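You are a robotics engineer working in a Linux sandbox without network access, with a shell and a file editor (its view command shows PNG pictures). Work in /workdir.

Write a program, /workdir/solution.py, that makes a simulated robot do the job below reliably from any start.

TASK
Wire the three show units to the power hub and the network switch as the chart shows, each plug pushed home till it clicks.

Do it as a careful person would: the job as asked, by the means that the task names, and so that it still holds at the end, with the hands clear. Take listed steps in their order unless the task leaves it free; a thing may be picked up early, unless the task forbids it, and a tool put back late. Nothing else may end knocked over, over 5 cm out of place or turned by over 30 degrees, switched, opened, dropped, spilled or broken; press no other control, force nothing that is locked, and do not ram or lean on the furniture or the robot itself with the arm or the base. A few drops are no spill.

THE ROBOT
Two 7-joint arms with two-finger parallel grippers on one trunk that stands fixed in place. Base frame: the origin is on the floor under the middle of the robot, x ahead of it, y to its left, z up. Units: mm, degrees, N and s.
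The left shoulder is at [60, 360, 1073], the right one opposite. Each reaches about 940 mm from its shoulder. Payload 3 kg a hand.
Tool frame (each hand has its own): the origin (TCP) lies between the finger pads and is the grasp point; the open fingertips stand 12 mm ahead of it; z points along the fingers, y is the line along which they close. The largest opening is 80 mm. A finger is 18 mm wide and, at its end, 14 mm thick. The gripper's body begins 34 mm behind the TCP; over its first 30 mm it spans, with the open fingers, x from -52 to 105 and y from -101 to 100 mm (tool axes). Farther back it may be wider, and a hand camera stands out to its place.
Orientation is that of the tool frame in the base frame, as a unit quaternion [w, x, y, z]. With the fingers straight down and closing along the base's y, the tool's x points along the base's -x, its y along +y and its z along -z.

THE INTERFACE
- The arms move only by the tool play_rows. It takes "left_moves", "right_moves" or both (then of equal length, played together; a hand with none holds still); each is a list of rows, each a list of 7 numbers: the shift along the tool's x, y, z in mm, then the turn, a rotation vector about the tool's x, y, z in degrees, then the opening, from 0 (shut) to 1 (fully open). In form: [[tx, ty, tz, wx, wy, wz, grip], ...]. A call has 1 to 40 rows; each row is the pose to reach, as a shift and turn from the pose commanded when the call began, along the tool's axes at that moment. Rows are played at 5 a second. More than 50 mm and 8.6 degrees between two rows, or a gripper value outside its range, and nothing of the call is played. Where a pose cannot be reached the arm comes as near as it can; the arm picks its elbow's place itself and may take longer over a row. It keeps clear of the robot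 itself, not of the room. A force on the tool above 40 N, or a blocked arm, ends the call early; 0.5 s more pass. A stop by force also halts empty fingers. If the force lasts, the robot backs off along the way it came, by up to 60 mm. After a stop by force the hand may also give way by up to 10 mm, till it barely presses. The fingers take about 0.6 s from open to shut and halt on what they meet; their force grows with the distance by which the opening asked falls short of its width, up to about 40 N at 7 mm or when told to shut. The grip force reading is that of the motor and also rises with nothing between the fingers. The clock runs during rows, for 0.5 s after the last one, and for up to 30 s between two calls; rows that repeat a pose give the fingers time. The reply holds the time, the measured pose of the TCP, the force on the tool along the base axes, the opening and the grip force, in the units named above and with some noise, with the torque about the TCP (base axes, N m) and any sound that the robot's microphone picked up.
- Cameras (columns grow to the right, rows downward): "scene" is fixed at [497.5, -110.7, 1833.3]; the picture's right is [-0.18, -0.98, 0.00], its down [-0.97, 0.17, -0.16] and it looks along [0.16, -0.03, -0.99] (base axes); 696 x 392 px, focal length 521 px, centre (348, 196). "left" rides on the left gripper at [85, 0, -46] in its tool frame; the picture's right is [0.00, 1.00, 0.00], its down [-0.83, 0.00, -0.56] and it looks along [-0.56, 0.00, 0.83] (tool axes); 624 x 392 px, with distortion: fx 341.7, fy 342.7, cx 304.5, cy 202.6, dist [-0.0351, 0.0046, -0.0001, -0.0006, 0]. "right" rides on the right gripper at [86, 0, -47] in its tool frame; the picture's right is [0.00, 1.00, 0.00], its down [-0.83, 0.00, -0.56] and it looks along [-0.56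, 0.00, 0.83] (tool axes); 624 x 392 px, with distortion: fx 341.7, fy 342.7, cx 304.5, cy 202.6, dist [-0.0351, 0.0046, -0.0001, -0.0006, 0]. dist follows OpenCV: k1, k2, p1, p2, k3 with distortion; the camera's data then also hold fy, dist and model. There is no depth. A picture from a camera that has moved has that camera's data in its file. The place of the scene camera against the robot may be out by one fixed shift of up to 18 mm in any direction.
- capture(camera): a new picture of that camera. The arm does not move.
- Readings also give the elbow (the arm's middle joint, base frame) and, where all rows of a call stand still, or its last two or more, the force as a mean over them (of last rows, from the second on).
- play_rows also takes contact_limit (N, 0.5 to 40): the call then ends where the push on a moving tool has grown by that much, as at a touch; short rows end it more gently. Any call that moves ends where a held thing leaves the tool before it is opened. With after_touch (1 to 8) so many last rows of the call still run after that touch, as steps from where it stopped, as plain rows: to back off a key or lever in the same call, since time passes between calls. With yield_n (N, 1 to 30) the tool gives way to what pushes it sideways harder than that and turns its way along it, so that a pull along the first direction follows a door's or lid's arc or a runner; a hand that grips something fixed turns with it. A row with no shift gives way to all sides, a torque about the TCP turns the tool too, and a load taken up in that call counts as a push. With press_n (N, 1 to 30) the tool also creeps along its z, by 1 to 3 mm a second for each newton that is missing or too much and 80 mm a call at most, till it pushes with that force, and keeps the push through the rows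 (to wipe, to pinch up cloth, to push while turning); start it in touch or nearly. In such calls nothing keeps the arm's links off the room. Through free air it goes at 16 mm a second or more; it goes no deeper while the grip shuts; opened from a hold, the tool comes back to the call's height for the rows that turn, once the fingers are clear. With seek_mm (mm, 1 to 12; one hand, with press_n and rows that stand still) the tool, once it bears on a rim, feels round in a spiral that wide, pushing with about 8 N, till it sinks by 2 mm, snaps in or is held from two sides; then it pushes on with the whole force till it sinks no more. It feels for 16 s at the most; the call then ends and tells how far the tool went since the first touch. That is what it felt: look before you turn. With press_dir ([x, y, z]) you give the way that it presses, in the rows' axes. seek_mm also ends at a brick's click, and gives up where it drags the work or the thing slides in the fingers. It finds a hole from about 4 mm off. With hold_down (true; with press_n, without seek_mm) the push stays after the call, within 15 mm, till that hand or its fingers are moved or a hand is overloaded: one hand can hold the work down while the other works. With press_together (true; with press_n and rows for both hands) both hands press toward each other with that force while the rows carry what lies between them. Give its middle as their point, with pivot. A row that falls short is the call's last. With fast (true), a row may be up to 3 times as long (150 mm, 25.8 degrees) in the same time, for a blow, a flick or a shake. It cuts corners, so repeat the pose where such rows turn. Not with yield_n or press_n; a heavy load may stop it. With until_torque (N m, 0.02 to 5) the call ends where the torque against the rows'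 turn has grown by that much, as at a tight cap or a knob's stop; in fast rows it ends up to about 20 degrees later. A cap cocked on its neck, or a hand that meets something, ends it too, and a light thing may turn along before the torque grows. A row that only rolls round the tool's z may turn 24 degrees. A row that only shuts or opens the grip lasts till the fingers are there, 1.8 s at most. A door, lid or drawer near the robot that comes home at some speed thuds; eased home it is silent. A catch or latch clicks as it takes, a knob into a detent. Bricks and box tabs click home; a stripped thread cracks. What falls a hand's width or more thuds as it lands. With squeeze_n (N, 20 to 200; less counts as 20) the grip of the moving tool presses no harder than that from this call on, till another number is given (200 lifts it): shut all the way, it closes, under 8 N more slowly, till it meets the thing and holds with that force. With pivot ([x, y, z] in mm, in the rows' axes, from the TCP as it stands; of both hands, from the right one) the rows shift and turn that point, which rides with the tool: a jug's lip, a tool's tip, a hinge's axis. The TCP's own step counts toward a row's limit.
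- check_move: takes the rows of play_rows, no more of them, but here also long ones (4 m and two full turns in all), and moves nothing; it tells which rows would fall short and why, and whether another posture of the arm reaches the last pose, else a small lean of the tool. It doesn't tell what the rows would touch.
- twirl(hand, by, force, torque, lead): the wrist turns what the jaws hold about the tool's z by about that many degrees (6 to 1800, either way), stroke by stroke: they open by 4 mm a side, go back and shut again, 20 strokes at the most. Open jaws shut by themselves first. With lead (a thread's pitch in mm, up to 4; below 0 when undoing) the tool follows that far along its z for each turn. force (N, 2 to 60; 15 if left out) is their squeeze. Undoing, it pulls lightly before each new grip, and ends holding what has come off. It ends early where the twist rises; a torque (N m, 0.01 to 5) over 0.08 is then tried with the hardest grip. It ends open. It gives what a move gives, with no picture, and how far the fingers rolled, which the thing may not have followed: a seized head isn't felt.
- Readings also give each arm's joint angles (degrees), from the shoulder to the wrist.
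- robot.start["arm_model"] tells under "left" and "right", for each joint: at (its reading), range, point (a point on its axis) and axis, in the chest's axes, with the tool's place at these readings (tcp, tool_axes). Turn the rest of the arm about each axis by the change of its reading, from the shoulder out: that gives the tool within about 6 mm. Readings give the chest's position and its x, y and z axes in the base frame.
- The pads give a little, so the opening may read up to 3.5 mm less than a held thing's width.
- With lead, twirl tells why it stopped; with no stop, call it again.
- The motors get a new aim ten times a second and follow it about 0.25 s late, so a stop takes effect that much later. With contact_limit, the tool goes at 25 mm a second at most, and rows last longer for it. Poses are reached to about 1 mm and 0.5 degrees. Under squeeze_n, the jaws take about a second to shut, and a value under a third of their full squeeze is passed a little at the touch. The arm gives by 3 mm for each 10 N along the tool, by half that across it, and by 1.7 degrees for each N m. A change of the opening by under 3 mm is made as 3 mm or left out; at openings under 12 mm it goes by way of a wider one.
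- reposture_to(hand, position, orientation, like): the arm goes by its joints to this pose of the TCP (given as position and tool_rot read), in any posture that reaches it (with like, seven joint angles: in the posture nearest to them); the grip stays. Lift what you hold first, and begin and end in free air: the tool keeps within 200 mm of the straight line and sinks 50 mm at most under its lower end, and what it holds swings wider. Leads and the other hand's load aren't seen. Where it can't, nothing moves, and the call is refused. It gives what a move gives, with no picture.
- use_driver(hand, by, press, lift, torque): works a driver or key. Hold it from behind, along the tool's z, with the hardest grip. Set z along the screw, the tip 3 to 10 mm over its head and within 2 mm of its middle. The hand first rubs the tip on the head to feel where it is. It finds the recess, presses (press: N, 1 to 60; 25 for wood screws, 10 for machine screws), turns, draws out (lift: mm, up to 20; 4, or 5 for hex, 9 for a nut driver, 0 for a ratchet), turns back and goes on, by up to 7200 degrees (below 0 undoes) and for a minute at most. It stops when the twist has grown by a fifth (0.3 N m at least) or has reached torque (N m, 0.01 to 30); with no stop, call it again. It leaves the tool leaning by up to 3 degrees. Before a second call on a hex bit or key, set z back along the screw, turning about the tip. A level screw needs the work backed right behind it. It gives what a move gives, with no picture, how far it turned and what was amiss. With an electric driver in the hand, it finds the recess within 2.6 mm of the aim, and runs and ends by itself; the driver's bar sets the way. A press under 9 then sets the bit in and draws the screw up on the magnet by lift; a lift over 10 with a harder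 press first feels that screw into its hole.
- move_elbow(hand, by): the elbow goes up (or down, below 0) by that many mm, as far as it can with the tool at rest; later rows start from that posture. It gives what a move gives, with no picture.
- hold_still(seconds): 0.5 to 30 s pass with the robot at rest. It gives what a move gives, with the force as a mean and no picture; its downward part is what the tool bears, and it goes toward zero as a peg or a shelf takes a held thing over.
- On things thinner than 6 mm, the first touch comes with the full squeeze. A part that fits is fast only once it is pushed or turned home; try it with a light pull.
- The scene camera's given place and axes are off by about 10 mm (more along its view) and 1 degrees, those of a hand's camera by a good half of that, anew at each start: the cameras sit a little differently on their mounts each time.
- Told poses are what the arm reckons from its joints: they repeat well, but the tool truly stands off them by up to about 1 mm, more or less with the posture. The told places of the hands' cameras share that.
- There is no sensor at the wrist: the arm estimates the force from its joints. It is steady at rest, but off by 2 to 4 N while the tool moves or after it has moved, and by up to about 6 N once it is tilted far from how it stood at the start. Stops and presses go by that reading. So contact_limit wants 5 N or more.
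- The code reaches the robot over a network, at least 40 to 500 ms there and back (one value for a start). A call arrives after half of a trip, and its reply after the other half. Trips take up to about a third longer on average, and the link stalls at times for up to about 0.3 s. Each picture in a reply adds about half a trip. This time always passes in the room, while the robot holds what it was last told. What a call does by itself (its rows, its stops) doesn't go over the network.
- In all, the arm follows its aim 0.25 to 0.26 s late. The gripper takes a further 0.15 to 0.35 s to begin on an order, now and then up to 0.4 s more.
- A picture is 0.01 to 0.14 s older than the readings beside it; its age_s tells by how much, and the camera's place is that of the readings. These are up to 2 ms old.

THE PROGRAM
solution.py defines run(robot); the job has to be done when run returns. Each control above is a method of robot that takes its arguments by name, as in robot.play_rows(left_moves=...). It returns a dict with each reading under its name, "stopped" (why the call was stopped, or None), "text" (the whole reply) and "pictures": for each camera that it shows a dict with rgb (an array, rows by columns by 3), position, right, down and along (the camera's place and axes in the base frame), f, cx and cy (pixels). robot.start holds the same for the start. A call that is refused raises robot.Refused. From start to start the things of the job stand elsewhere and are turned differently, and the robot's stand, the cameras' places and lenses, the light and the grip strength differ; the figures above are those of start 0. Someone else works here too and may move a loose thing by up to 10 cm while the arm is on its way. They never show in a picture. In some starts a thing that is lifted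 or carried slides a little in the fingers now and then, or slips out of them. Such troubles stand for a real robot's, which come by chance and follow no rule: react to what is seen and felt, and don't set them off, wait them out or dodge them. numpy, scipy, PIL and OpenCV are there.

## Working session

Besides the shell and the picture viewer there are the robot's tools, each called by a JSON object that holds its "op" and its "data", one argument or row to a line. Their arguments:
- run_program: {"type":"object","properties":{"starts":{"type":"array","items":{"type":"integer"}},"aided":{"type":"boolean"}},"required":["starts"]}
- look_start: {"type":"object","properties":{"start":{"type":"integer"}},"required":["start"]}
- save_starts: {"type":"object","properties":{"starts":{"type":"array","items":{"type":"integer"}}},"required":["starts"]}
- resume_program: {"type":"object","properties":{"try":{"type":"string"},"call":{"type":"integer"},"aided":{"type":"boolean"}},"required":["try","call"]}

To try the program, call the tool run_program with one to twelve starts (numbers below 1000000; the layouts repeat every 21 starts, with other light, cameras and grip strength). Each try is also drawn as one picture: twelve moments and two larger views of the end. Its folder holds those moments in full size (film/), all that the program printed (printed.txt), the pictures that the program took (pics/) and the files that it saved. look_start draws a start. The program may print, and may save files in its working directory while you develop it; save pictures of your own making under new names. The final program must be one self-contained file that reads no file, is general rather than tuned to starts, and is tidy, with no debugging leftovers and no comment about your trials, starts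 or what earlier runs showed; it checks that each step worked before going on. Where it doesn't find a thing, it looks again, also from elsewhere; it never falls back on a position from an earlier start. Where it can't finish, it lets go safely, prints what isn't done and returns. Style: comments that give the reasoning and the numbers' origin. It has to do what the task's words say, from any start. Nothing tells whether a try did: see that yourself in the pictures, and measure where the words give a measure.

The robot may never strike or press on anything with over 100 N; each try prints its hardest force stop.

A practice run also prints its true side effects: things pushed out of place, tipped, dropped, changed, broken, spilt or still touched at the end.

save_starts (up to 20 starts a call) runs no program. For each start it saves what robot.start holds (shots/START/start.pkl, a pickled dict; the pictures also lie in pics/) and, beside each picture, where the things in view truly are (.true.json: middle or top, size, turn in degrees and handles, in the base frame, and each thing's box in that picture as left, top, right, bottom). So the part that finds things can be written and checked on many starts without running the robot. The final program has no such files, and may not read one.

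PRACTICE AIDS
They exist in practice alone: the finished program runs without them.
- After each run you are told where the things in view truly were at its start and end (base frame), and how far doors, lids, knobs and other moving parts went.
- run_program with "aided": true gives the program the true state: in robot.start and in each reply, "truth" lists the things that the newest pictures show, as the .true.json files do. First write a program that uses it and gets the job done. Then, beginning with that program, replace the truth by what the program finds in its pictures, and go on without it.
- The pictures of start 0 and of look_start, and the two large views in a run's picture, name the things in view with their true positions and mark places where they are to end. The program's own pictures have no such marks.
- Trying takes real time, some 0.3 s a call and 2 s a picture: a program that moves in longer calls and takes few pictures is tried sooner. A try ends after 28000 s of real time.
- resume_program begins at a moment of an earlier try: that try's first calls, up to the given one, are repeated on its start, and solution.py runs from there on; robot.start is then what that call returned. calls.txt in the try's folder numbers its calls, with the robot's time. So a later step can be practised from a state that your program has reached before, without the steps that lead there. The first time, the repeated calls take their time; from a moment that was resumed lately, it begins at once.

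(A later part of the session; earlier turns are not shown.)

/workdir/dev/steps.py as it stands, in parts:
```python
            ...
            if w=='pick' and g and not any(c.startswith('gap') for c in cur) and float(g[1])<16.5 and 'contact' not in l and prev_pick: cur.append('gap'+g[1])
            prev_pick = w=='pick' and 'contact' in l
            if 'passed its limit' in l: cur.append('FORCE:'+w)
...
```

{"op": "run_program", "data": {
  "starts": [0,1,2,4,5,7,9,13,14,15,18,20],
  "aided": true
}}

```text
start 0: the program ran to its end; ended at 813 s after 450 calls; force stops 0; side effects: none; picture: runs/013_start0/film.png
truly, at the start (base frame, mm): red power lead middle [715.0, 140.0, 744.0]; red power plug middle [664.0, 310.0, 745.0], turned 12.0 degrees; red power plug middle [756.0, -32.0, 745.0], turned -173.0 degrees; blue network lead middle [642.0, -355.0, 744.0]; blue network plug middle [688.0, -528.0, 746.0], turned -168.0 degrees; blue network plug middle [582.0, -186.0, 747.0], turned 23.0 degrees; white power lead middle [713.0, 102.0, 744.0]; white power plug middle [652.0, -73.0, 746.0], turned 162.0 degrees; white power plug middle [764.0, 281.0, 745.0], turned -10.0 degrees; yellow network lead middle [731.0, -223.0, 744.0]; yellow network plug middle [662.0, 24.0, 746.0], turned 17.0 degrees; yellow network plug middle [767.0, -475.0, 746.0], turned -178.0 degrees; black power lead middle [626.0, -93.0, 742.0]; black power plug middle [634.0, 201.0, 745.0], turned -2.0 degrees; black power plug middle [609.0, -386.0, 745.0], turned 179.0 degrees; green network lead middle [736.0, -307.0, 743.0]
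truly, at the end (base frame, mm): red power lead middle [697.0, 131.0, 757.0]; red power plug middle [788.0, 190.0, 774.0], turned -90.0 degrees; red power plug middle [788.0, 64.0, 774.0], turned -89.0 degrees; blue network lead middle [702.0, -343.0, 757.0]; blue network plug middle [789.0, -430.0, 775.0], turned -91.0 degrees; blue network plug middle [790.0, -264.0, 775.0], turned -90.0 degrees; white power lead middle [718.0, 198.0, 767.0]; white power plug middle [788.0, 150.0, 774.0], turned 94.0 degrees; white power plug middle [815.0, 293.0, 745.0], turned 145.0 degrees; yellow network lead middle [695.0, -164.0, 755.0]; yellow network plug middle [790.0, 16.0, 775.0], turned -90.0 degrees; yellow network plug middle [790.0, -350.0, 775.0], turned -90.0 degrees; black power lead middle [689.0, 11.0, 757.0]; black power plug middle [788.0, 230.0, 774.0], turned -90.0 degrees; black power plug middle [788.0, -216.0, 774.0], turned -90.0 degrees; green network lead middle [703.0, -256.0, 758.0]

start 1: the program ran to its end; ended at 676 s after 349 calls; force stops 0; side effects: none; picture: runs/013_start1/film.png
truly, at the start (base frame, mm): red power lead middle [716.0, 273.0, 744.0]; red power plug middle [639.0, 432.0, 745.0], turned 29.0 degrees; red power plug middle [750.0, 103.0, 745.0], turned 178.0 degrees; blue network lead middle [616.0, -217.0, 744.0]; blue network plug middle [714.0, -365.0, 746.0], turned -137.0 degrees; blue network plug middle [562.0, -48.0, 747.0], turned 9.0 degrees; white power lead middle [698.0, 242.0, 743.0]; white power plug middle [697.0, 57.0, 745.0], turned -171.0 degrees; white power plug middle [703.0, 427.0, 745.0], turned 6.0 degrees; yellow network lead middle [626.0, 41.0, 745.0]; yellow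 network plug middle [569.0, 290.0, 746.0], turned 11.0 degrees; yellow network plug middle [735.0, -189.0, 747.0], turned -139.0 degrees; black power lead middle [593.0, 14.0, 742.0]; black power plug middle [629.0, 307.0, 745.0], turned -7.0 degrees; black power plug middle [556.0, -279.0, 745.0], turned 173.0 degrees; green network lead middle [657.0, -213.0, 744.0]
truly, at the end (base frame, mm): red power lead middle [704.0, 201.0, 763.0]; red power plug middle [788.0, 290.0, 774.0], turned -90.0 degrees; red power plug middle [788.0, 164.0, 774.0], turned -90.0 degrees; blue network lead middle [701.0, -243.0, 763.0]; blue network plug middle [789.0, -330.0, 775.0], turned -90.0 degrees; blue network plug middle [790.0, -164.0, 775.0], turned -90.0 degrees; white power lead middle [710.0, 144.0, 758.0]; white power plug middle [788.0, 24.0, 774.0], turned -90.0 degrees; white power plug middle [788.0, 250.0, 774.0], turned -90.0 degrees; yellow network lead middle [695.0, -65.0, 756.0]; yellow network plug middle [790.0, 116.0, 775.0], turned -90.0 degrees; yellow network plug middle [789.0, -250.0, 775.0], turned -91.0 degrees; black power lead middle [689.0, 108.0, 754.0]; black power plug middle [788.0, 330.0, 774.0], turned -90.0 degrees; black power plug middle [788.0, -116.0, 774.0], turned -90.0 degrees; green network lead middle [704.0, -155.0, 757.0]

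start 2: the program ran to its end; ended at 1265 s after 621 calls; force stops 2, the hardest at 40 N; side effects: none; picture: runs/013_start2/film.png
truly, at the start (base frame, mm): red power lead middle [745.0, 241.0, 743.0]; red power plug middle [731.0, 418.0, 745.0], turned 5.0 degrees; red power plug middle [759.0, 64.0, 745.0], turned -175.0 degrees; blue network lead middle [719.0, -237.0, 745.0]; blue network plug middle [694.0, -414.0, 746.0], turned -180.0 degrees; blue network plug middle [784.0, -72.0, 747.0], turned -28.0 degrees; white power lead middle [683.0, 218.0, 743.0]; white power plug middle [672.0, 33.0, 745.0], turned 178.0 degrees; white power plug middle [687.0, 404.0, 745.0], turned 0.0 degrees; yellow network lead middle [630.0, -37.0, 744.0]; yellow network plug middle [665.0, 218.0, 746.0], turned -6.0 degrees; yellow network plug middle [587.0, -291.0, 747.0], turned 172.0 degrees; black power lead middle [594.0, -64.0, 742.0]; black power plug middle [553.0, 229.0, 745.0], turned 8.0 degrees; black power plug middle [638.0, -355.0, 745.0], turned -177.0 degrees; green network lead middle [743.0, -172.0, 743.0]
truly, at the end (base frame, mm): red power lead middle [706.0, 199.0, 758.0]; red power plug middle [788.0, 290.0, 774.0], turned -88.0 degrees; red power plug middle [787.0, 164.0, 774.0], turned -89.0 degrees; blue network lead middle [702.0, -244.0, 757.0]; blue network plug middle [790.0, -330.0, 775.0], turned -90.0 degrees; blue network plug middle [790.0, -164.0, 775.0], turned -90.0 degrees; white power lead middle [721.0, 157.0, 761.0]; white power plug middle [787.0, 25.0, 773.0], turned -91.0 degrees; white power plug middle [788.0, 250.0, 774.0], turned -90.0 degrees; yellow network lead middle [675.0,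 171.0, 755.0]; yellow network plug middle [555.0, 130.0, 748.0], turned 61.0 degrees; yellow network plug middle [790.0, 116.0, 775.0], turned -90.0 degrees; black power lead middle [714.0, 117.0, 764.0]; black power plug middle [788.0, 330.0, 774.0], turned -90.0 degrees; black power plug middle [788.0, -116.0, 774.0], turned -90.0 degrees; green network lead middle [702.0, -155.0, 759.0]

start 4: the program ran to its end; ended at 1324 s after 670 calls; force stops 0; side effects: none; picture: runs/013_start4/film.png
truly, at the start (base frame, mm): red power lead middle [693.0, 144.0, 744.0]; red power plug middle [627.0, 310.0, 746.0], turned 22.0 degrees; red power plug middle [753.0, -23.0, 745.0], turned -159.0 degrees; blue network lead middle [682.0, -369.0, 743.0]; blue network plug middle [666.0, -548.0, 746.0], turned 176.0 degrees; blue network plug middle [697.0, -191.0, 746.0], turned -5.0 degrees; white power lead middle [624.0, 142.0, 744.0]; white power plug middle [576.0, -37.0, 746.0], turned 166.0 degrees; white power plug middle [668.0, 323.0, 745.0], turned -10.0 degrees; yellow network lead middle [616.0, -75.0, 743.0]; yellow network plug middle [576.0, 180.0, 746.0], turned 8.0 degrees; yellow network plug middle [654.0, -329.0, 746.0], turned -171.0 degrees; black power lead middle [654.0, -149.0, 744.0]; black power plug middle [593.0, 140.0, 745.0], turned 22.0 degrees; black power plug middle [686.0, -443.0, 746.0], turned -176.0 degrees; green network lead middle [758.0, -332.0, 743.0]
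truly, at the end (base frame, mm): red power lead middle [699.0, 131.0, 754.0]; red power plug middle [787.0, 190.0, 773.0], turned -91.0 degrees; red power plug middle [788.0, 64.0, 774.0], turned -89.0 degrees; blue network lead middle [702.0, -344.0, 758.0]; blue network plug middle [790.0, -430.0, 775.0], turned -90.0 degrees; blue network plug middle [790.0, -264.0, 775.0], turned -90.0 degrees; white power lead middle [707.0, 39.0, 760.0]; white power plug middle [788.0, -76.0, 774.0], turned -90.0 degrees; white power plug middle [788.0, 150.0, 774.0], turned -90.0 degrees; yellow network lead middle [694.0, -167.0, 757.0]; yellow network plug middle [790.0, 16.0, 775.0], turned -90.0 degrees; yellow network plug middle [790.0, -350.0, 775.0], turned -90.0 degrees; black power lead middle [690.0, 3.0, 753.0]; black power plug middle [788.0, 230.0, 774.0], turned -90.0 degrees; black power plug middle [787.0, -216.0, 773.0], turned -90.0 degrees; green network lead middle [703.0, -256.0, 760.0]

start 5: the program ran to its end; ended at 790 s after 397 calls; force stops 0; side effects: none; picture: runs/013_start5/film.png
truly, at the start (base frame, mm): red power lead middle [706.0, 279.0, 743.0]; red power plug middle [730.0, 456.0, 745.0], turned -8.0 degrees; red power plug middle [682.0, 103.0, 745.0], turned 172.0 degrees; blue network lead middle [678.0, -263.0, 743.0]; blue network plug middle [635.0, -436.0, 746.0], turned 161.0 degrees; blue network plug middle [700.0, -85.0, 746.0], turned -3.0 degrees; white power lead middle [589.0, 156.0, 744.0]; white power plug middle [607.0, -28.0, 746.0], turned -173.0 degrees; white power plug middle [573.0, 341.0, 745.0], turned 4.0 degrees; yellow network lead middle [658.0, 31.0, 743.0]; yellow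 network plug middle [671.0, 288.0, 746.0], turned -3.0 degrees; yellow network plug middle [645.0, -227.0, 746.0], turned 177.0 degrees; black power lead middle [593.0, -21.0, 743.0]; black power plug middle [628.0, 273.0, 745.0], turned -5.0 degrees; black power plug middle [559.0, -315.0, 745.0], turned 174.0 degrees; green network lead middle [760.0, -163.0, 743.0]
truly, at the end (base frame, mm): red power lead middle [697.0, 232.0, 758.0]; red power plug middle [788.0, 290.0, 774.0], turned -90.0 degrees; red power plug middle [788.0, 164.0, 774.0], turned -90.0 degrees; blue network lead middle [702.0, -244.0, 758.0]; blue network plug middle [790.0, -330.0, 775.0], turned -90.0 degrees; blue network plug middle [789.0, -164.0, 775.0], turned -90.0 degrees; white power lead middle [707.0, 139.0, 763.0]; white power plug middle [788.0, 24.0, 774.0], turned -90.0 degrees; white power plug middle [788.0, 250.0, 774.0], turned -90.0 degrees; yellow network lead middle [695.0, -67.0, 756.0]; yellow network plug middle [790.0, 116.0, 775.0], turned -90.0 degrees; yellow network plug middle [790.0, -250.0, 775.0], turned -90.0 degrees; black power lead middle [689.0, 110.0, 756.0]; black power plug middle [788.0, 330.0, 774.0], turned -90.0 degrees; black power plug middle [788.0, -116.0, 774.0], turned -90.0 degrees; green network lead middle [704.0, -155.0, 759.0]

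start 7: the program ran to its end; ended at 912 s after 447 calls; force stops 0; side effects: none; picture: runs/013_start7/film.png
truly, at the start (base frame, mm): red power lead middle [758.0, 311.0, 743.0]; red power plug middle [760.0, 489.0, 745.0], turned 0.0 degrees; red power plug middle [757.0, 133.0, 745.0], turned 180.0 degrees; blue network lead middle [681.0, -180.0, 743.0]; blue network plug middle [682.0, -359.0, 746.0], turned -180.0 degrees; blue network plug middle [681.0, 0.0, 746.0], turned 0.0 degrees; white power lead middle [676.0, 281.0, 743.0]; white power plug middle [690.0, 96.0, 745.0], turned -176.0 degrees; white power plug middle [662.0, 466.0, 745.0], turned 4.0 degrees; yellow network lead middle [658.0, -3.0, 743.0]; yellow network plug middle [653.0, 254.0, 746.0], turned 5.0 degrees; yellow network plug middle [647.0, -260.0, 746.0], turned 177.0 degrees; black power lead middle [625.0, 153.0, 742.0]; black power plug middle [623.0, 449.0, 745.0], turned 1.0 degrees; black power plug middle [628.0, -143.0, 745.0], turned -179.0 degrees; green network lead middle [790.0, -253.0, 745.0]
truly, at the end (base frame, mm): red power lead middle [700.0, 255.0, 757.0]; red power plug middle [787.0, 214.0, 773.0], turned -89.0 degrees; blue network lead middle [701.0, -194.0, 761.0]; blue network plug middle [790.0, -280.0, 775.0], turned -90.0 degrees; blue network plug middle [790.0, -114.0, 775.0], turned -90.0 degrees; white power lead middle [713.0, 199.0, 756.0]; white power plug middle [788.0, 74.0, 774.0], turned -90.0 degrees; white power plug middle [788.0, 300.0, 774.0], turned -90.0 degrees; yellow network lead middle [693.0, -21.0, 757.0]; yellow network plug middle [790.0, 166.0, 775.0], turned -90.0 degrees; yellow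 network plug middle [790.0, -200.0, 775.0], turned -90.0 degrees; black power lead middle [677.0, 149.0, 748.0]; black power plug middle [778.0, 372.0, 745.0], turned -59.0 degrees; black power plug middle [787.0, -65.0, 774.0], turned -93.0 degrees; green network lead middle [703.0, -106.0, 757.0]; green network plug middle [789.0, 26.0, 774.0], turned -89.0 degrees

start 9: the program ran to its end; ended at 923 s after 470 calls; force stops 1, the hardest at 40 N; side effects: none; picture: runs/013_start9/film.png
truly, at the start (base frame, mm): red power lead middle [763.0, 249.0, 743.0]; red power plug middle [767.0, 427.0, 745.0], turned -1.0 degrees; red power plug middle [758.0, 71.0, 745.0], turned 179.0 degrees; blue network lead middle [739.0, -229.0, 770.0]; blue network plug middle [661.0, -385.0, 747.0], turned 159.0 degrees; blue network plug middle [837.0, -88.0, 810.0], turned -39.0 degrees; white power lead middle [642.0, 177.0, 743.0]; white power plug middle [648.0, -7.0, 745.0], turned -167.0 degrees; white power plug middle [667.0, 361.0, 745.0], turned -11.0 degrees; yellow network lead middle [704.0, 43.0, 743.0]; yellow network plug middle [746.0, 297.0, 746.0], turned -9.0 degrees; yellow network plug middle [662.0, -211.0, 746.0], turned 170.0 degrees; black power lead middle [634.0, -107.0, 743.0]; black power plug middle [607.0, 184.0, 745.0], turned 23.0 degrees; black power plug middle [631.0, -402.0, 745.0], turned -177.0 degrees; green network lead middle [620.0, -125.0, 745.0]
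truly, at the end (base frame, mm): red power lead middle [671.0, 96.0, 750.0]; red power plug middle [628.0, 152.0, 746.0], turned -16.0 degrees; red power plug middle [788.0, 164.0, 774.0], turned -90.0 degrees; blue network lead middle [701.0, -243.0, 762.0]; blue network plug middle [790.0, -330.0, 775.0], turned -90.0 degrees; blue network plug middle [789.0, -164.0, 775.0], turned -90.0 degrees; white power lead middle [707.0, 139.0, 760.0]; white power plug middle [788.0, 24.0, 774.0], turned -90.0 degrees; white power plug middle [788.0, 250.0, 774.0], turned -90.0 degrees; yellow network lead middle [697.0, -64.0, 755.0]; yellow network plug middle [790.0, 116.0, 775.0], turned -90.0 degrees; yellow network plug middle [789.0, -250.0, 775.0], turned -90.0 degrees; black power lead middle [693.0, 102.0, 756.0]; black power plug middle [788.0, 330.0, 774.0], turned 90.0 degrees; black power plug middle [787.0, -116.0, 773.0], turned 92.0 degrees; green network lead middle [704.0, -156.0, 758.0]

start 13: the program ran to its end; ended at 812 s after 372 calls; force stops 0; side effects: none; picture: runs/013_start13/film.png
truly, at the start (base frame, mm): red power lead middle [763.0, 291.0, 743.0]; red power plug middle [768.0, 469.0, 745.0], turned -2.0 degrees; red power plug middle [757.0, 114.0, 745.0], turned 178.0 degrees; blue network lead middle [590.0, -83.0, 744.0]; blue network plug middle [585.0, -262.0, 746.0], turned 178.0 degrees; blue network plug middle [601.0, 96.0, 747.0], turned -6.0 degrees; white power lead middle [694.0, 311.0, 743.0]; white power plug middle [703.0, 126.0, 745.0], turned -177.0 degrees; white power plug middle [685.0, 497.0, 745.0], turned 3.0 degrees; yellow network lead middle [701.0, -17.0, 743.0]; yellow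 network plug middle [674.0, 235.0, 746.0], turned -2.0 degrees; yellow network plug middle [759.0, -266.0, 746.0], turned -170.0 degrees; black power lead middle [601.0, -17.0, 742.0]; black power plug middle [572.0, 278.0, 745.0], turned 6.0 degrees; black power plug middle [629.0, -311.0, 745.0], turned -174.0 degrees; green network lead middle [691.0, -156.0, 744.0]
truly, at the end (base frame, mm): red power lead middle [698.0, 279.0, 756.0]; red power plug middle [788.0, 340.0, 774.0], turned -90.0 degrees; red power plug middle [788.0, 214.0, 774.0], turned -90.0 degrees; blue network lead middle [701.0, -194.0, 762.0]; blue network plug middle [790.0, -280.0, 775.0], turned -90.0 degrees; blue network plug middle [790.0, -114.0, 775.0], turned -90.0 degrees; white power lead middle [708.0, 190.0, 758.0]; white power plug middle [788.0, 74.0, 774.0], turned -90.0 degrees; white power plug middle [788.0, 300.0, 774.0], turned -90.0 degrees; yellow network lead middle [696.0, -15.0, 755.0]; yellow network plug middle [790.0, 166.0, 775.0], turned -90.0 degrees; black power lead middle [691.0, 148.0, 755.0]; black power plug middle [788.0, -66.0, 774.0], turned -90.0 degrees; green network lead middle [703.0, -106.0, 759.0]

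start 14: the program ran to its end; ended at 739 s after 393 calls; force stops 0; side effects: none; picture: runs/013_start14/film.png
truly, at the start (base frame, mm): red power lead middle [730.0, 256.0, 743.0]; red power plug middle [728.0, 434.0, 745.0], turned 1.0 degrees; red power plug middle [732.0, 79.0, 745.0], turned -179.0 degrees; blue network lead middle [690.0, -256.0, 743.0]; blue network plug middle [685.0, -435.0, 746.0], turned 178.0 degrees; blue network plug middle [695.0, -77.0, 746.0], turned -2.0 degrees; white power lead middle [684.0, 219.0, 743.0]; white power plug middle [674.0, 34.0, 745.0], turned 177.0 degrees; white power plug middle [694.0, 405.0, 745.0], turned -3.0 degrees; yellow network lead middle [654.0, -90.0, 743.0]; yellow network plug middle [664.0, 167.0, 746.0], turned -2.0 degrees; yellow network plug middle [643.0, -347.0, 746.0], turned 178.0 degrees; black power lead middle [600.0, 30.0, 742.0]; black power plug middle [629.0, 324.0, 745.0], turned -6.0 degrees; black power plug middle [571.0, -265.0, 745.0], turned 174.0 degrees; green network lead middle [744.0, -264.0, 743.0]
truly, at the end (base frame, mm): red power lead middle [726.0, 184.0, 767.0]; red power plug middle [788.0, 164.0, 774.0], turned -89.0 degrees; blue network lead middle [702.0, -244.0, 758.0]; blue network plug middle [790.0, -330.0, 775.0], turned -90.0 degrees; blue network plug middle [790.0, -164.0, 775.0], turned -90.0 degrees; white power lead middle [710.0, 146.0, 758.0]; white power plug middle [788.0, 24.0, 774.0], turned -90.0 degrees; white power plug middle [788.0, 250.0, 774.0], turned -90.0 degrees; yellow network lead middle [696.0, -65.0, 756.0]; yellow network plug middle [790.0, 116.0, 775.0], turned -90.0 degrees; yellow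 network plug middle [790.0, -250.0, 775.0], turned -90.0 degrees; black power lead middle [689.0, 107.0, 754.0]; black power plug middle [788.0, 330.0, 774.0], turned -91.0 degrees; black power plug middle [788.0, -116.0, 774.0], turned -90.0 degrees; green network lead middle [704.0, -154.0, 759.0]; green network plug middle [789.0, -24.0, 775.0], turned -89.0 degrees

start 15: the program ran to its end; ended at 809 s after 373 calls; force stops 0; side effects: none; picture: runs/013_start15/film.png
truly, at the start (base frame, mm): red power lead middle [746.0, 302.0, 743.0]; red power plug middle [746.0, 480.0, 745.0], turned 0.0 degrees; red power plug middle [746.0, 124.0, 745.0], turned 180.0 degrees; blue network lead middle [580.0, -136.0, 743.0]; blue network plug middle [594.0, -315.0, 746.0], turned -175.0 degrees; blue network plug middle [567.0, 43.0, 746.0], turned 4.0 degrees; white power lead middle [703.0, 209.0, 743.0]; white power plug middle [673.0, 25.0, 745.0], turned 169.0 degrees; white power plug middle [725.0, 393.0, 745.0], turned -6.0 degrees; yellow network lead middle [659.0, -11.0, 743.0]; yellow network plug middle [666.0, 247.0, 746.0], turned -2.0 degrees; yellow network plug middle [651.0, -268.0, 746.0], turned 178.0 degrees; black power lead middle [594.0, 80.0, 742.0]; black power plug middle [593.0, 376.0, 745.0], turned 0.0 degrees; black power plug middle [595.0, -215.0, 745.0], turned -178.0 degrees; green network lead middle [681.0, -216.0, 743.0]
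truly, at the end (base frame, mm): red power lead middle [726.0, 184.0, 767.0]; red power plug middle [788.0, 290.0, 774.0], turned -90.0 degrees; red power plug middle [788.0, 164.0, 774.0], turned -89.0 degrees; blue network lead middle [701.0, -244.0, 762.0]; blue network plug middle [790.0, -330.0, 775.0], turned -90.0 degrees; blue network plug middle [790.0, -164.0, 775.0], turned -90.0 degrees; white power lead middle [713.0, 148.0, 757.0]; white power plug middle [788.0, 24.0, 774.0], turned -90.0 degrees; white power plug middle [788.0, 250.0, 774.0], turned -90.0 degrees; yellow network lead middle [695.0, -66.0, 756.0]; yellow network plug middle [790.0, 116.0, 775.0], turned -90.0 degrees; yellow network plug middle [790.0, -250.0, 775.0], turned -90.0 degrees; black power lead middle [688.0, 107.0, 754.0]; black power plug middle [788.0, 329.0, 775.0], turned -87.0 degrees; black power plug middle [788.0, -116.0, 774.0], turned -90.0 degrees; green network lead middle [704.0, -156.0, 757.0]

start 18: the program ran to its end; ended at 918 s after 505 calls; force stops 0; side effects: none; picture: runs/013_start18/film.png
truly, at the start (base frame, mm): red power lead middle [758.0, 185.0, 743.0]; red power plug middle [758.0, 363.0, 745.0], turned 0.0 degrees; red power plug middle [758.0, 8.0, 745.0], turned -180.0 degrees; blue network lead middle [617.0, -268.0, 746.0]; blue network plug middle [579.0, -439.0, 747.0], turned 111.0 degrees; blue network plug middle [712.0, -120.0, 747.0], turned 46.0 degrees; white power lead middle [693.0, 144.0, 743.0]; white power plug middle [707.0, -41.0, 745.0], turned -176.0 degrees; white power plug middle [679.0, 330.0, 745.0], turned 4.0 degrees; yellow network lead middle [641.0, -159.0, 743.0]; yellow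 network plug middle [667.0, 96.0, 746.0], turned -5.0 degrees; yellow network plug middle [637.0, -416.0, 746.0], turned -176.0 degrees; black power lead middle [610.0, -15.0, 742.0]; black power plug middle [638.0, 279.0, 745.0], turned -6.0 degrees; black power plug middle [581.0, -309.0, 745.0], turned 173.0 degrees; green network lead middle [742.0, -338.0, 743.0]
truly, at the end (base frame, mm): red power lead middle [710.0, 74.0, 766.0]; red power plug middle [782.0, -40.0, 748.0], turned -113.0 degrees; blue network lead middle [702.0, -344.0, 759.0]; blue network plug middle [789.0, -430.0, 775.0], turned -90.0 degrees; blue network plug middle [789.0, -264.0, 775.0], turned -90.0 degrees; white power lead middle [708.0, 38.0, 759.0]; white power plug middle [788.0, -76.0, 774.0], turned -90.0 degrees; white power plug middle [788.0, 150.0, 774.0], turned -90.0 degrees; yellow network lead middle [695.0, -168.0, 756.0]; yellow network plug middle [789.0, 16.0, 775.0], turned -90.0 degrees; yellow network plug middle [789.0, -350.0, 775.0], turned -91.0 degrees; black power lead middle [689.0, 6.0, 753.0]; black power plug middle [788.0, 230.0, 774.0], turned -90.0 degrees; black power plug middle [788.0, -216.0, 774.0], turned -90.0 degrees; green network lead middle [704.0, -256.0, 756.0]; green network plug middle [789.0, -124.0, 774.0], turned -90.0 degrees

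start 20: the program ran to its end; ended at 1107 s after 552 calls; force stops 0; side effects: none; picture: runs/013_start20/film.png
truly, at the start (base frame, mm): red power lead middle [753.0, 133.0, 743.0]; red power plug middle [765.0, 310.0, 745.0], turned -1.0 degrees; red power plug middle [735.0, -44.0, 745.0], turned 175.0 degrees; blue network lead middle [602.0, -211.0, 743.0]; blue network plug middle [623.0, -389.0, 746.0], turned -173.0 degrees; blue network plug middle [581.0, -32.0, 746.0], turned 7.0 degrees; white power lead middle [724.0, 186.0, 743.0]; white power plug middle [690.0, 3.0, 745.0], turned 168.0 degrees; white power plug middle [748.0, 370.0, 745.0], turned -6.0 degrees; yellow network lead middle [662.0, -198.0, 743.0]; yellow network plug middle [664.0, 59.0, 746.0], turned -1.0 degrees; yellow network plug middle [660.0, -456.0, 746.0], turned 179.0 degrees; black power lead middle [706.0, -17.0, 742.0]; black power plug middle [656.0, 274.0, 745.0], turned 10.0 degrees; black power plug middle [756.0, -309.0, 745.0], turned -170.0 degrees; green network lead middle [728.0, -336.0, 743.0]
truly, at the end (base frame, mm): red power lead middle [699.0, 136.0, 754.0]; red power plug middle [787.0, 190.0, 773.0], turned -91.0 degrees; red power plug middle [788.0, 64.0, 774.0], turned -88.0 degrees; blue network lead middle [701.0, -344.0, 761.0]; blue network plug middle [790.0, -430.0, 775.0], turned -90.0 degrees; blue network plug middle [790.0, -264.0, 775.0], turned -90.0 degrees; white power lead middle [739.0, 21.0, 764.0]; white power plug middle [788.0, -76.0, 774.0], turned -90.0 degrees; white power plug middle [788.0, 150.0, 774.0], turned 90.0 degrees; yellow network lead middle [695.0, -166.0, 756.0]; yellow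 network plug middle [790.0, 16.0, 775.0], turned -90.0 degrees; yellow network plug middle [790.0, -350.0, 775.0], turned -90.0 degrees; black power lead middle [714.0, -7.0, 757.0]; black power plug middle [787.0, 229.0, 773.0], turned -87.0 degrees; black power plug middle [788.0, -216.0, 774.0], turned -90.0 degrees; green network lead middle [710.0, -242.0, 760.0]
```

```bash
cd /workdir && sed -i "s/prev_pick = w=='pick' and 'contact' in l/prev_pick = w=='touch_down' and 'contact' in l/" dev/steps.py && python3 dev/steps.py 013_start0 013_start2 013_start7 013_start9 013_start18 | grep -v "under\|inspected" | cut -c1-210
```

```text
== 013_start0
  43 L red[662 308 744] h102 m0.73 -> hub 12 V DRAG | z744.1 t-0.2 r0 m0.85 | p10 r0 w10.2 q4.0 D c0.0 gap9.0 draw_out SNAP
  73 L red[700 41 744] h-19 m0.75 -> server power | z745.4 t-4.4 r0 m0.84 | p-0 r8 w10.2 q3.6 D c0.6 gap8.8 SNAP
 103 R blue[583 -185 744] h113 m0.78 -> miner network | z746.7 t-2.1 r1 m0.83 | p8 r0 w14.0 q5.0 D c0.0 gap13.0 SNAP
 133 R blue[683 -530 744] h-71 m0.81 -> switch 3 | z745.6 t-0.1 r3 m0.82 | p10 r-0 w14.0 q3.6 D c0.0 gap13.2 SNAP
 163 R yellow[770 -473 744] h-85 m0.44 -> switch 1 | z745.9 t-1.2 r-1 m0.70 | p-9 r0 w14.0 q3.8 move c11.2 gap13.0 lay_down
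 187 R white[663 -78 744] h-109 m0.88 -> node power DRAG | z747.9 t-2.7 r0 m0.56 | p7 r-0 w10.2 q5.0 D c2.3 gap8.8 draw_out SNAP
 212 L white[739 -81 744] h-19 m0.59 -> hub 19 V | z746.3 t-46.8 r0 m0.61 | p19 r0 w0.0 q-6.0 rake c7.3 rake
 234 L white[742 -82 744] h-16 m0.57 -> hub 19 V | z738.4 t-41.1 r0 m0.57 | p10 r-0 w4.4 q5.0 move c11.2 gap2.0 lay_down
 262 L white[679 -170 744] h-52 m0.87 -> hub 19 V | z746.1 t-0.4 r0 m0.50 | p16 r-0 w10.2 q5.0 D c0.2 gap9.0 SNAP
 286 R yellow[670 4 744] h113 m0.54 -> server network | z746.1 t-0.7 r-0 m0.67 | p15 r0 w14.0 q3.3 D c0.3 gap13.2 SNAP
 309 R yellow[685 -411 744] h-78 m0.32 -> switch 1 | z747.0 t-7.1 r4 m0.55 | p-3 r8 w14.0 q3.5 D c0.6 gap13.2 SNAP
 333 R green[733 -514 744] h-88 m0.49 -> switch 2 DRAG | z745.8 t0.1 r3 m0.78 | p10 r-0 w14.0 q3.8 D c0.0 gap13.2 draw_out SNAP
 358 R green[718 -194 744] h21 m0.62 -> node network | z746.6 t-0.7 r-1 m0.77 | p9 r0 w14.0 q4.7 D c0.0 gap13.0 SNAP
 382 R black[609 -385 744] h-95 m0.69 -> miner power | z745.8 t1.3 r0 m0.70 | p11 r-0 w10.2 q3.5 D c0.0 gap9.0 SNAP
 406 L black[631 202 744] h86 m0.54 -> hub 5 V | z744.6 t-1.6 r0 m0.75 | p2 r-8 w10.2 q3.0 D c0.8 gap8.8 SNAP
[450 t=812] Not plugged in: 
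[450 t=812] END real 1041 cpu 82
== 013_start2
  43 R blue[695 -413 744] h-88 m0.75 -> switch 3 DRAG | z745.8 t-1.0 r0 m0.85 | p9 r0 w14.0 q4.7 D c0.0 gap13.1 draw_out SNAP
  68 R blue[638 -87 744] h71 m0.68 -> miner network | z745.8 t-1.5 r4 m0.77 | p2 r8 w14.0 q2.5 D c1.0 gap13.4 SNAP
  92 R green[772 -376 744] h-84 m0.57 -> switch 2 | z745.2 t-1.4 r-0 m0.81 | p-17 r-0 w14.0 q2.8 move c11.7 gap13.3 lay_down
 116 R green[720 29 744] h108 m0.58 -> node network | z745.5 t-0.3 r2 m0.77 | p4 r-14 w14.0 q0.2 D c3.6 gap12.9 SNAP
 140 R green[682 -351 744] h-70 m0.63 -> switch 2 | z745.9 t-2.3 r1 m0.80 | p8 r0 w14.0 q5.0 D c0.0 gap13.3 SNAP
 164 L red[729 418 744] h94 m0.76 -> hub 12 V DRAG | z743.8 t0.4 r0 m0.87 | p10 r-0 w10.2 q3.5 D c0.0 gap9.0 draw_out SNAP
 188 L red[697 141 744] h-23 m0.74 -> server power | z745.0 t-3.9 r0 m0.84 | p0 r-8 w10.2 q3.1 D c0.8 gap8.7 SNAP
 212 L white[686 403 744] h91 m0.87 -> hub 19 V | z744.9 t0.7 r0 m0.75 | p11 r0 w10.2 q4.6 D c0.0 gap9.0 SNAP
 236 L white[663 21 744] h-99 m0.82 -> node power | z744.7 t-0.7 r0 m0.74 | p9 r-0 w10.2 q4.7 D c0.0 gap8.8 nosnap LOST:push_home
 261 L white[762 12 744] h-36 m0.55 -> node power | z744.8 t0.4 r0 m0.63 | p16 r8 w10.2 q0.9 D c2.0 gap8.6 nosnap SNAP LOST:push_home
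 286 R yellow[588 -292 744] h-97 m0.66 -> switch 1 | z745.3 t-0.5 r0 m0.73 | p10 r0 w14.0 q4.1 D c0.0 gap13.3 SNAP
 309 L yellow[666 180 744] h79 m0.35 -> server network | z745.4 t-1.3 r3 m0.50 | p3 r0 w14.0 q1.9 D c1.0 gap12.9 FORCE:pick nosnap nosnap lay_down
 337 L yellow[668 186 744] h151 m0.27 -> server network | z752.2 t-18.9 r91 m0.68 | p-3 r-4 w11.5 q5.0 move c10.4 gap12.2 turn_over
 366 L yellow[567 176 744] h-119 m0.45 -> server network | z747.9 t5.5 r132 m0.78 | p10 r14 w11.5 q3.5 move c11.1 gap12.2 turn_over
 397 L yellow[561 118 744] h-85 m0.43 -> server network | z746.6 t0.0 r137 m0.78 | p0 r-14 w14.0 q2.9 move c11.2 gap15.9
 417 L yellow[562 119 744] h-84 m0.43 -> server network | z746.5 t0.3 r139 m0.79 | p10 r-0 w4.4 q5.0 move c11.2 gap0.0
 441 R yellow[674 -195 744] h-104 m0.34 -> server network | z756.2 t-24.8 r-79 m0.63 | p-15 r-0 w11.5 q5.0 move c10.0 gap12.0 turn_over
 463 L yellow[657 -177 744] h-81 m0.55 -> server network | z747.9 t-10.8 r-28 m0.73 | p11 r0 w14.0 q3.5 D c0.5 gap16.2
 482 L yellow[658 -177 744] h-82 m0.56 -> server network | z747.9 t-10.9 r-27 m0.73 | p10 r-0 w4.4 q5.0 move c11.2 gap3.5 lay_down
 510 L yellow[648 -107 744] h-80 m0.50 -> server network | z748.1 t-11.1 r-29 m0.73 | p-1 r-0 w14.0 q5.0 D c0.0 gap16.0
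 530 R black[639 -353 744] h-85 m0.73 -> miner power | z745.7 t0.8 r0 m0.71 | p11 r-0 w10.2 q4.3 D c0.0 gap9.0 SNAP
 553 L black[559 262 744] h66 m0.76 -> hub 5 V | z744.6 t1.8 r0 m0.82 | p12 r-0 w10.2 q4.1 D c0.0 FORCE:touch_down gap8.8 touch:push_home SNAP
 576 L yellow[650 -107 744] h-81 m0.47 -> server network | z748.2 t-11.1 r-34 m0.73 | p-1 r-8 w14.0 q2.6 D c0.9 gap13.3 SNAP
[621 t=1264] Not plugged in: 
[621 t=1264] END real 1451 cpu 83
== 013_start7
  43 R green[815 -460 745] h-79 m0.59 -> switch 2 DRAG | z746.8 t-3.8 r2 m0.82 | p6 r0 w14.0 q5.0 D c0.0 gap13.3 draw_out SNAP
  68 R green[713 -142 745] h15 m0.57 -> node network | z747.1 t-2.3 r-8 m0.80 | p14 r0 w14.0 q5.0 D c0.3 gap13.3 SNAP
  92 L red[757 487 745] h89 m0.79 -> hub 12 V DRAG | z743.8 t0.0 r0 m0.86 | p10 r-0 w10.2 q3.1 D c0.2 gap8.8 draw_out SNAP
 116 L red[695 194 745] h-13 m0.58 -> server power | z745.3 t-3.7 r0 m0.84 | p0 r-8 w10.2 q3.7 D c0.6 gap8.8 SNAP
 140 L white[660 465 745] h94 m0.92 -> hub 19 V | z744.8 t-0.2 r0 m0.82 | p10 r-0 w10.2 q4.2 D c0.0 gap8.8 SNAP
 170 L white[688 75 745] h-86 m0.93 -> node power | z745.1 t0.9 r0 m0.73 | p11 r-0 w10.2 q4.3 D c0.0 gap8.8 SNAP
 200 R blue[680 -2 745] h90 m0.68 -> miner network | z745.4 t-0.9 r1 m0.78 | p3 r0 w14.0 q0.9 D c1.5 gap13.3 SNAP
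 230 R blue[685 -378 745] h-71 m0.85 -> switch 3 | z745.2 t-0.4 r-1 m0.87 | p10 r0 w14.0 q4.1 D c0.0 gap13.3 SNAP
 260 R black[622 -141 745] h-94 m0.70 -> miner power | z745.8 t1.9 r0 m0.61 | p12 r0 w10.2 q4.3 D c0.2 gap9.0 SNAP
 290 L black[621 444 745] h90 m0.71 -> hub 5 V | z744.4 t1.0 r0 m0.80 | p11 r-0 w10.2 q3.5 D c0.0 gap8.8 SNAP
 320 L yellow[653 254 745] h93 m0.13 -> server network | z744.5 t-0.1 r-1 m0.42 | p0 r8 w4.4 q3.3 move c12.1 gap3.1 lay_down touch:lay_down
 354 L yellow[641 257 745] h93 m0.30 -> server network | z745.3 t-4.1 r3 m0.30 | p-0 r-8 w14.0 q2.7 move c11.3 gap13.8 lay_down touch:lay_down
 378 L yellow[618 258 745] h98 m0.57 -> server network | z746.0 t-8.7 r-0 m0.69 | p1 r-0 w14.0 q5.0 D c0.0 gap13.3 SNAP
 402 R yellow[648 -274 745] h-99 m0.56 -> switch 1 | z745.4 t-0.6 r-2 m0.73 | p9 r-0 w14.0 q4.4 D c0.0 gap13.1 SNAP
[447 t=911] Not plugged in: 
[447 t=911] END real 1069 cpu 71
== 013_start9
  49 L red[766 426 744] h88 m0.79 -> hub 12 V DRAG | z744.3 t0.9 r0 m0.86 | p11 r0 w10.2 q4.0 D c0.0 gap9.1 draw_out SNAP
  80 L red[661 120 744] h-38 m0.81 -> server power | z744.7 t-4.3 r0 m0.83 | p-0 r-4 w10.2 q3.3 D c0.5 gap8.8 SNAP
 110 L yellow[745 297 744] h78 m0.38 -> server network | z744.4 t-1.5 r3 m0.53 | p15 r-0 w0.0 q0.0 rake c0.2 rake
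 139 L yellow[746 297 744] h78 m0.37 -> server network | z744.7 t-1.6 r3 m0.53 | p15 r-0 w0.0 q0.0 rake c0.2 rake
 168 L yellow[690 286 744] h82 m0.55 -> server network | z744.7 t-1.3 r2 m0.71 | p9 r-0 w14.0 q4.9 D c0.0 gap12.9 SNAP
 198 R yellow[669 -245 744] h-102 m0.62 -> switch 1 | z745.1 t-0.0 r-0 m0.62 | p10 r-4 w14.0 q2.8 D c0.5 gap13.3 touch:push_home SNAP
 228 R green[583 80 744] h98 m0.66 -> node network | z744.9 t-0.5 r2 m0.78 | p9 r-0 w14.0 q4.3 D c0.0 gap12.9 SNAP
 258 R green[687 -324 744] h-66 m0.65 -> switch 2 | z749.6 t4.7 r17 m0.77 | p15 r0 w14.0 q3.3 D c0.1 gap13.3 SNAP
 282 R blue[659 -391 744] h-118 m0.70 -> switch 3 DRAG | z745.6 t0.4 r1 m0.80 | p10 r-0 w14.0 q4.0 D c0.1 gap12.9 draw_out SNAP
 307 R blue[656 -204 744] h15 m0.44 -> miner network | z746.1 t2.5 r-90 m0.78 | p12 r-0 w11.5 q5.0 move c10.0 FORCE:touch_down gap12.2 turn_over
 330 R blue[526 -118 744] h122 m0.48 -> miner network | z744.9 t0.4 r3 m0.56 | p10 r-0 w14.0 q4.2 D c0.0 gap12.9 SNAP
 354 L white[665 360 744] h75 m0.86 -> hub 19 V | z745.0 t-0.1 r0 m0.72 | p10 r0 w10.2 q4.9 D c0.0 gap8.8 SNAP
 377 L white[634 1 744] h-79 m0.88 -> node power | z746.2 t-1.4 r0 m0.70 | p9 r-0 w10.2 q4.6 D c0.0 gap9.1 SNAP
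 401 L black[617 189 744] h131 m0.52 -> hub 5 V | z746.0 t-5.1 r0 m0.73 | p5 r0 w10.2 q5.0 D c3.9 gap9.1 SNAP
 425 R black[654 -195 744] h-92 m0.62 -> miner power | z745.5 t2.0 r0 m0.58 | p6 r8 w10.2 q2.6 D c1.2 gap8.8 SNAP LOST:push_home
[470 t=922] Not plugged in: 
[470 t=922] END real 1152 cpu 104
== 013_start18
  43 L red[756 361 744] h90 m0.76 -> hub 12 V DRAG | z743.9 t0.5 r0 m0.87 | p11 r0 w10.2 q3.4 D c0.1 gap8.8 draw_out SNAP
  67 L red[689 61 744] h-23 m0.73 -> server power | z746.4 t-4.6 r0 m0.82 | p5 r-0 w10.2 q5.0 D c0.0 gap9.0 SNAP
  91 R green[750 -130 744] h85 m0.49 -> node network | z746.2 t-0.5 r3 m0.79 | p10 r-14 w14.0 q-0.6 D c2.6 gap0.0
 110 R green[735 -545 744] h-90 m0.54 -> switch 2 DRAG | z745.6 t0.5 r-2 m0.78 | p11 r0 w14.0 q3.8 D c0.0 gap13.0 draw_out SNAP
 141 R green[693 -197 744] h29 m0.69 -> node network | z746.8 t-2.2 r-0 m0.77 | p8 r-0 w14.0 q5.0 D c0.0 gap13.0 SNAP
 165 R blue[711 -121 744] h45 m0.44 -> miner network | z747.2 t2.1 r87 m0.82 | p2 r-8 w11.5 q3.7 move c10.7 gap11.8 turn_over
 188 R blue[682 -84 744] h64 m0.73 -> miner network | z746.3 t-1.3 r0 m0.84 | p9 r-0 w14.0 q4.8 D c0.0 gap13.0 SNAP
 212 R blue[532 -475 744] h-115 m0.64 -> switch 3 | z746.6 t1.0 r-3 m0.61 | p11 r-0 w14.0 q4.6 D c0.0 gap13.0 SNAP
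 236 L white[706 -38 744] h-86 m0.91 -> node power | z744.9 t-0.1 r0 m0.71 | p4 r8 w10.2 q2.8 move c11.1 gap8.7 lay_down
 259 R white[686 -42 744] h-91 m0.90 -> node power | z746.9 t0.3 r0 m0.64 | p10 r0 w10.2 q5.0 D c0.3 gap8.8 SNAP
 288 L white[671 226 744] h84 m0.84 -> hub 19 V | z744.8 t-0.2 r0 m0.77 | p10 r0 w10.2 q4.5 D c0.0 gap8.8 SNAP
 312 R yellow[637 -417 744] h-85 m0.52 -> switch 1 | z745.9 t0.2 r-0 m0.70 | p10 r0 w14.0 q4.1 D c0.0 gap13.0 SNAP
 335 L yellow[666 95 744] h84 m0.35 -> server network | z745.1 t-1.7 r2 m0.51 | p0 r4 w4.4 q2.2 move c12.5 gap3.8 lay_down
 362 L yellow[658 89 744] h85 m0.37 -> server network | z745.1 t-3.9 r-1 m0.51 | p10 r0 w4.4 q3.9 move c11.2 gap5.7
 386 L yellow[657 89 744] h87 m0.33 -> server network | z745.1 t-4.1 r-1 m0.50 | p10 r-0 w4.4 q4.0 move c11.2 gap5.2 lay_down
 414 L yellow[667 75 744] h68 m0.26 -> server network | z745.0 t-4.6 r0 m0.66 | p5 r-0 w14.0 q1.0 D c1.2 gap13.0 SNAP
 438 R black[580 -306 744] h-95 m0.61 -> miner power | z745.5 t1.1 r0 m0.64 | p11 r-0 w10.2 q3.5 D c0.0 gap9.0 SNAP
 461 L black[638 285 744] h83 m0.76 -> hub 5 V | z744.1 t0.9 r0 m0.83 | p11 r-0 w10.2 q3.5 D c0.0 gap8.8 SNAP
[505 t=918] Not plugged in: 
[505 t=918] END real 1167 cpu 82
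```

```bash
cd /workdir && for r in runs/013_*; do echo "== $r"; grep -n "pop" $r/log.txt | cut -c1-330; done
```

```text
== runs/013_start0
301:251 pick left {'contact_limit': 16} t 437.4 [726.5, -70.1, 802.5] F [0.1, 0.6, -0.7] gap 2.0 ['heard: pop', 'touch']
== runs/013_start1
== runs/013_start13
== runs/013_start14
== runs/013_start15
== runs/013_start18
468:409 picture_table left+right  t 759.6 [591.7, 36.7, 948.4] F [0.2, -0.7, -0.8] gap 79.8 ['heard: pop']
== runs/013_start2
407:351 pick left {'contact_limit': 16} t 777.5 [665.0, 179.1, 804.8] F [0.4, 0.4, -1.1] gap 12.1 ['heard: pop', 'stops so far: 1, the hardest at 40 N']
== runs/013_start20
== runs/013_start4
== runs/013_start5
== runs/013_start7
413:368 lay_down left {'contact_limit': 14} t 763.1 [617.6, 259.9, 816.5] F [-3.1, -0.2, -0.7] gap 13.4 ['heard: pop', 'touch']
== runs/013_start9
181:154 touch_down left {'contact_limit': 8} t 290.1 [757.2, 293.8, 768.2] F [-3.5, -0.5, 3.8] gap 0.0 ['heard: pop', 'touch']
```

```bash
cd /workdir && for r in runs/013_*; do echo "== $r"; grep "inspected" $r/log.txt | sed 's/.*inspected //' | tr '\n' ';'; echo; done
```

```text
== runs/013_start0
hub 5 V [ 1.  -0.  -0.7] 0.05;hub 12 V [-0.2  0.3  0.4] 0.75;hub 19 V [ 0.7 -0.8  0.2] 0.12;server power [-0.5  0.1  1.4] 0.79;server network [ 0.7 -0.2  0.2] 0.35;node network [-0.2  0.2  0.5] 0.49;node power [ 359.   35. -141.] 0.0;miner power [-0.7  0.2 -0.4] 0.33;miner network [-0.3  0.3  0.2] 0.52;switch 1 [ 0.  -0.7  1.4] 0.38;switch 3 [-0.4 -0.   1.7] 0.42;switch 2 [ 0.  -0.5  1.7] 0.44;
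== runs/013_start1
hub 12 V [-0.1 -0.3  0.1] 0.79;hub 19 V [ 0.7 -0.6  0.6] 0.19;hub 5 V [ -3.4  -8.  -23.9] 0.59;server network [ 0.5 -0.4  0.3] 0.4;server power [-0.5 -0.3  1.2] 0.81;node network [-0.9  0.4  0.5] 0.46;node power [-1.   0.6 -0.2] 0.18;miner power [-0.7  0.3 -0.9] 0.36;miner network [-0.7  0.3  0.6] 0.51;switch 1 [-0.8  0.5  0.4] 0.38;switch 2 [-0.7  0.2  0.1] 0.47;switch 3 [-0.9  0.   1. ] 0.41;
== runs/013_start13
hub 5 V [ 0.6 -0.1 -0.6] 0.16;hub 12 V [-0.3  0.3  0.3] 0.78;hub 19 V [ 2.1 -1.3  0. ] 0.03;server network [ 0.6 -0.5  0.8] 0.37;server power [-0.1 -0.4 -0.3] 0.79;node network [ 0.6 -0.5  0.7] 0.41;node power [ 0.8 -0.4  1.9] -0.16;miner power [-0.  -0.   0.5] 0.33;miner network [0.3 0.2 0.6] 0.51;switch 1 [ 0.6  0.7 -0.5] 0.4;switch 3 [0.5 0.1 0.4] 0.41;switch 2 [ 0.6  0.3 -0.2] 0.45;
== runs/013_start14
hub 5 V [-0.1  1.1 -0.1] 0.1;hub 12 V [-0.5  1.   1.2] 0.76;hub 19 V [ 3.7 -2.1 -1.3] -0.06;server network [ 0.4 -0.3  0.2] 0.36;server power [-0.6  0.  -0.2] 0.8;node network [ 0.7 -0.1 -0.1] 0.42;node power [ 2.4 -0.   0.5] -0.19;miner power [ 0.6 -1.1  1.2] 0.28;miner network [ 0.6 -0.6  3. ] 0.49;switch 1 [ 0.7  0.4 -0.3] 0.4;switch 3 [0.5 0.1 0.2] 0.35;switch 2 [ 0.4  0.4 -0.2] 0.47;
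== runs/013_start15
hub 5 V [-0.8 -0.3  1.7] 0.07;hub 19 V [ 1.7 -0.5 -0. ] -0.03;hub 12 V [-0.8  0.6  0.4] 0.76;server network [0.1 0.1 0.3] 0.37;server power [-0.9  0.6  0.5] 0.8;node network [ 0.2 -0.5  1. ] 0.48;node power [ 0.1 -0.3  0.8] 0.24;miner network [ 0.2 -0.   0.9] 0.51;miner power [ 0.1 -0.1  0.9] 0.31;switch 2 [0.8 0.  0.9] 0.45;switch 1 [0.9 0.  1. ] 0.4;switch 3 [0.7 0.1 0.8] 0.41;
== runs/013_start18
hub 5 V [0.5 0.2 0.1] 0.16;hub 19 V [ 0.5 -0.4  0.3] 0.29;hub 12 V [-3.3  0.2  0.5] 0.78;server network [0.9 0.1 0.4] 0.4;server power [  471.8  -265.7 -1031. ] -0.2;node network [ 1.2  0.6 -0.4] 0.47;node power [0.4 0.6 0.2] 0.32;miner network [1.4 0.1 0.9] 0.51;miner power [ 1.6  0.9 -1.3] 0.27;switch 3 [ 1.6  0.7 -0.1] 0.38;switch 1 [ 1.7  1.2 -0.5] 0.38;switch 2 [ 1.6  0.5 -0.1] 0.46;
== runs/013_start2
hub 5 V [ 0.8 -0.2  0.3] 0.19;hub 19 V [ 1.1 -0.4  0.4] 0.15;hub 12 V [ 0.6 -0.5  0.3] 0.76;server power [ 0.2 -0.5  1.2] 0.79;server network [1.3 0.3 2.1] 0.37;node power [ 0.4  0.4 -0.4] -0.02;node network [ 1.6 -0.7  0.5] 0.43;miner network [-0.4 -0.1  0.9] 0.52;miner power [-0.4 -0.2  0.5] 0.35;switch 2 [-0.1  0.3  0.3] 0.45;switch 1 [ 72441.3  37787.7 -95204. ] -0.2;switch 3 [-0.3  0.1  0.3] 0.4;
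== runs/013_start20
hub 5 V [-0.1 -1.7  1.1] 0.3;hub 19 V [-0.2  1.   3.2] 0.3;hub 12 V [-1.4  0.3  0.8] 0.76;server network [ 0.2 -0.5  0.7] 0.39;server power [-0.7 -0.8  0.4] 0.8;node power [-0.7  0.3 -0.4] 0.26;node network [ 0.   0.4 -0. ] 0.49;miner power [-0.5  0.  -0. ] 0.39;miner network [-0.1  0.   1.1] 0.51;switch 1 [0.  0.7 0.1] 0.41;switch 3 [ 0.1  2.  -6. ] 0.46;switch 2 [-0.1  1.3 -0.3] 0.46;
== runs/013_start4
hub 19 V [-0.4  0.3  0.7] 0.31;hub 5 V [-1.   0.3  0.7] 0.21;hub 12 V [-1.2  0.8 -0.3] 0.77;server power [-1.4  0.2  0.6] 0.81;server network [-0.4  0.1  0.3] 0.4;node network [-0.2 -0.7  0.8] 0.48;node power [-0.4 -0.8  0.4] 0.41;miner network [-0.  -0.4  0.9] 0.51;miner power [ 0.3 -0.4 -0.4] 0.29;switch 3 [-0.1 -0.5  1.8] 0.4;switch 1 [ 0.2 -0.1  0.7] 0.4;switch 2 [ 0.1 -0.6  1.1] 0.45;
== runs/013_start5
hub 12 V [-1.2  0.4  0.2] 0.77;hub 5 V [-0.7 -0.1 -0.6] 0.23;hub 19 V [ 0.1 -0.3  0.7] 0.21;server network [-0.4  0.2  2.1] 0.34;server power [-1.5  0.3  3. ] 0.77;node power [ 1.8  1.  -0.9] 0.1;node network [1.3 0.7 0.3] 0.49;miner network [0.9 0.4 0.8] 0.52;miner power [0.6 0.7 0.1] 0.3;switch 2 [ 1.2  0.5 -1.3] 0.47;switch 3 [ 1.  0. -0.] 0.37;switch 1 [ 1.1  0.7 -0.6] 0.41;
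== runs/013_start7
hub 5 V [   5.3  -96.5 -371.2] 0.45;hub 12 V [-1.7 -1.7 -0.6] 0.75;hub 19 V [ 0.7 -0.9 -0.2] 0.11;server power [-1.  -0.4 -0.2] 0.8;server network [ 0.5 -0.3  0.4] 0.36;node power [ 0.5 -0.2  0.4] -0.06;node network [ 0.3 -1.2 -1.1] 0.44;miner power [ 0.2  1.1 -0.1] 0.29;miner network [ 0.5 -0.1  1. ] 0.52;switch 3 [0.5 0.4 0.1] 0.39;switch 1 [ 0.7  0.2 -0. ] 0.4;switch 2 [ 0.6  0.2 -0.1] 0.46;
== runs/013_start9
hub 12 V [ 144.3   41.9 -152.8] -0.2;hub 5 V [ 0.9 -0.1 -0.8] 0.1;hub 19 V [ 0.4 -0.1  0.4] 0.17;server network [ 0.2 -0.1 -0. ] 0.34;server power [-0.8  0.   0.3] 0.78;node network [ 0.1 -0.1 -0.3] 0.41;node power [ 0.  -0.1  0.7] 0.03;miner power [-1.2  0.2 -2.9] 0.3;miner network [-0.7 -0.4  1. ] 0.52;switch 1 [-0.5 -0.4  0.8] 0.41;switch 2 [-0.7 -0.4  0. ] 0.46;switch 3 [-0.2  1.1 -4.6] 0.4;
```

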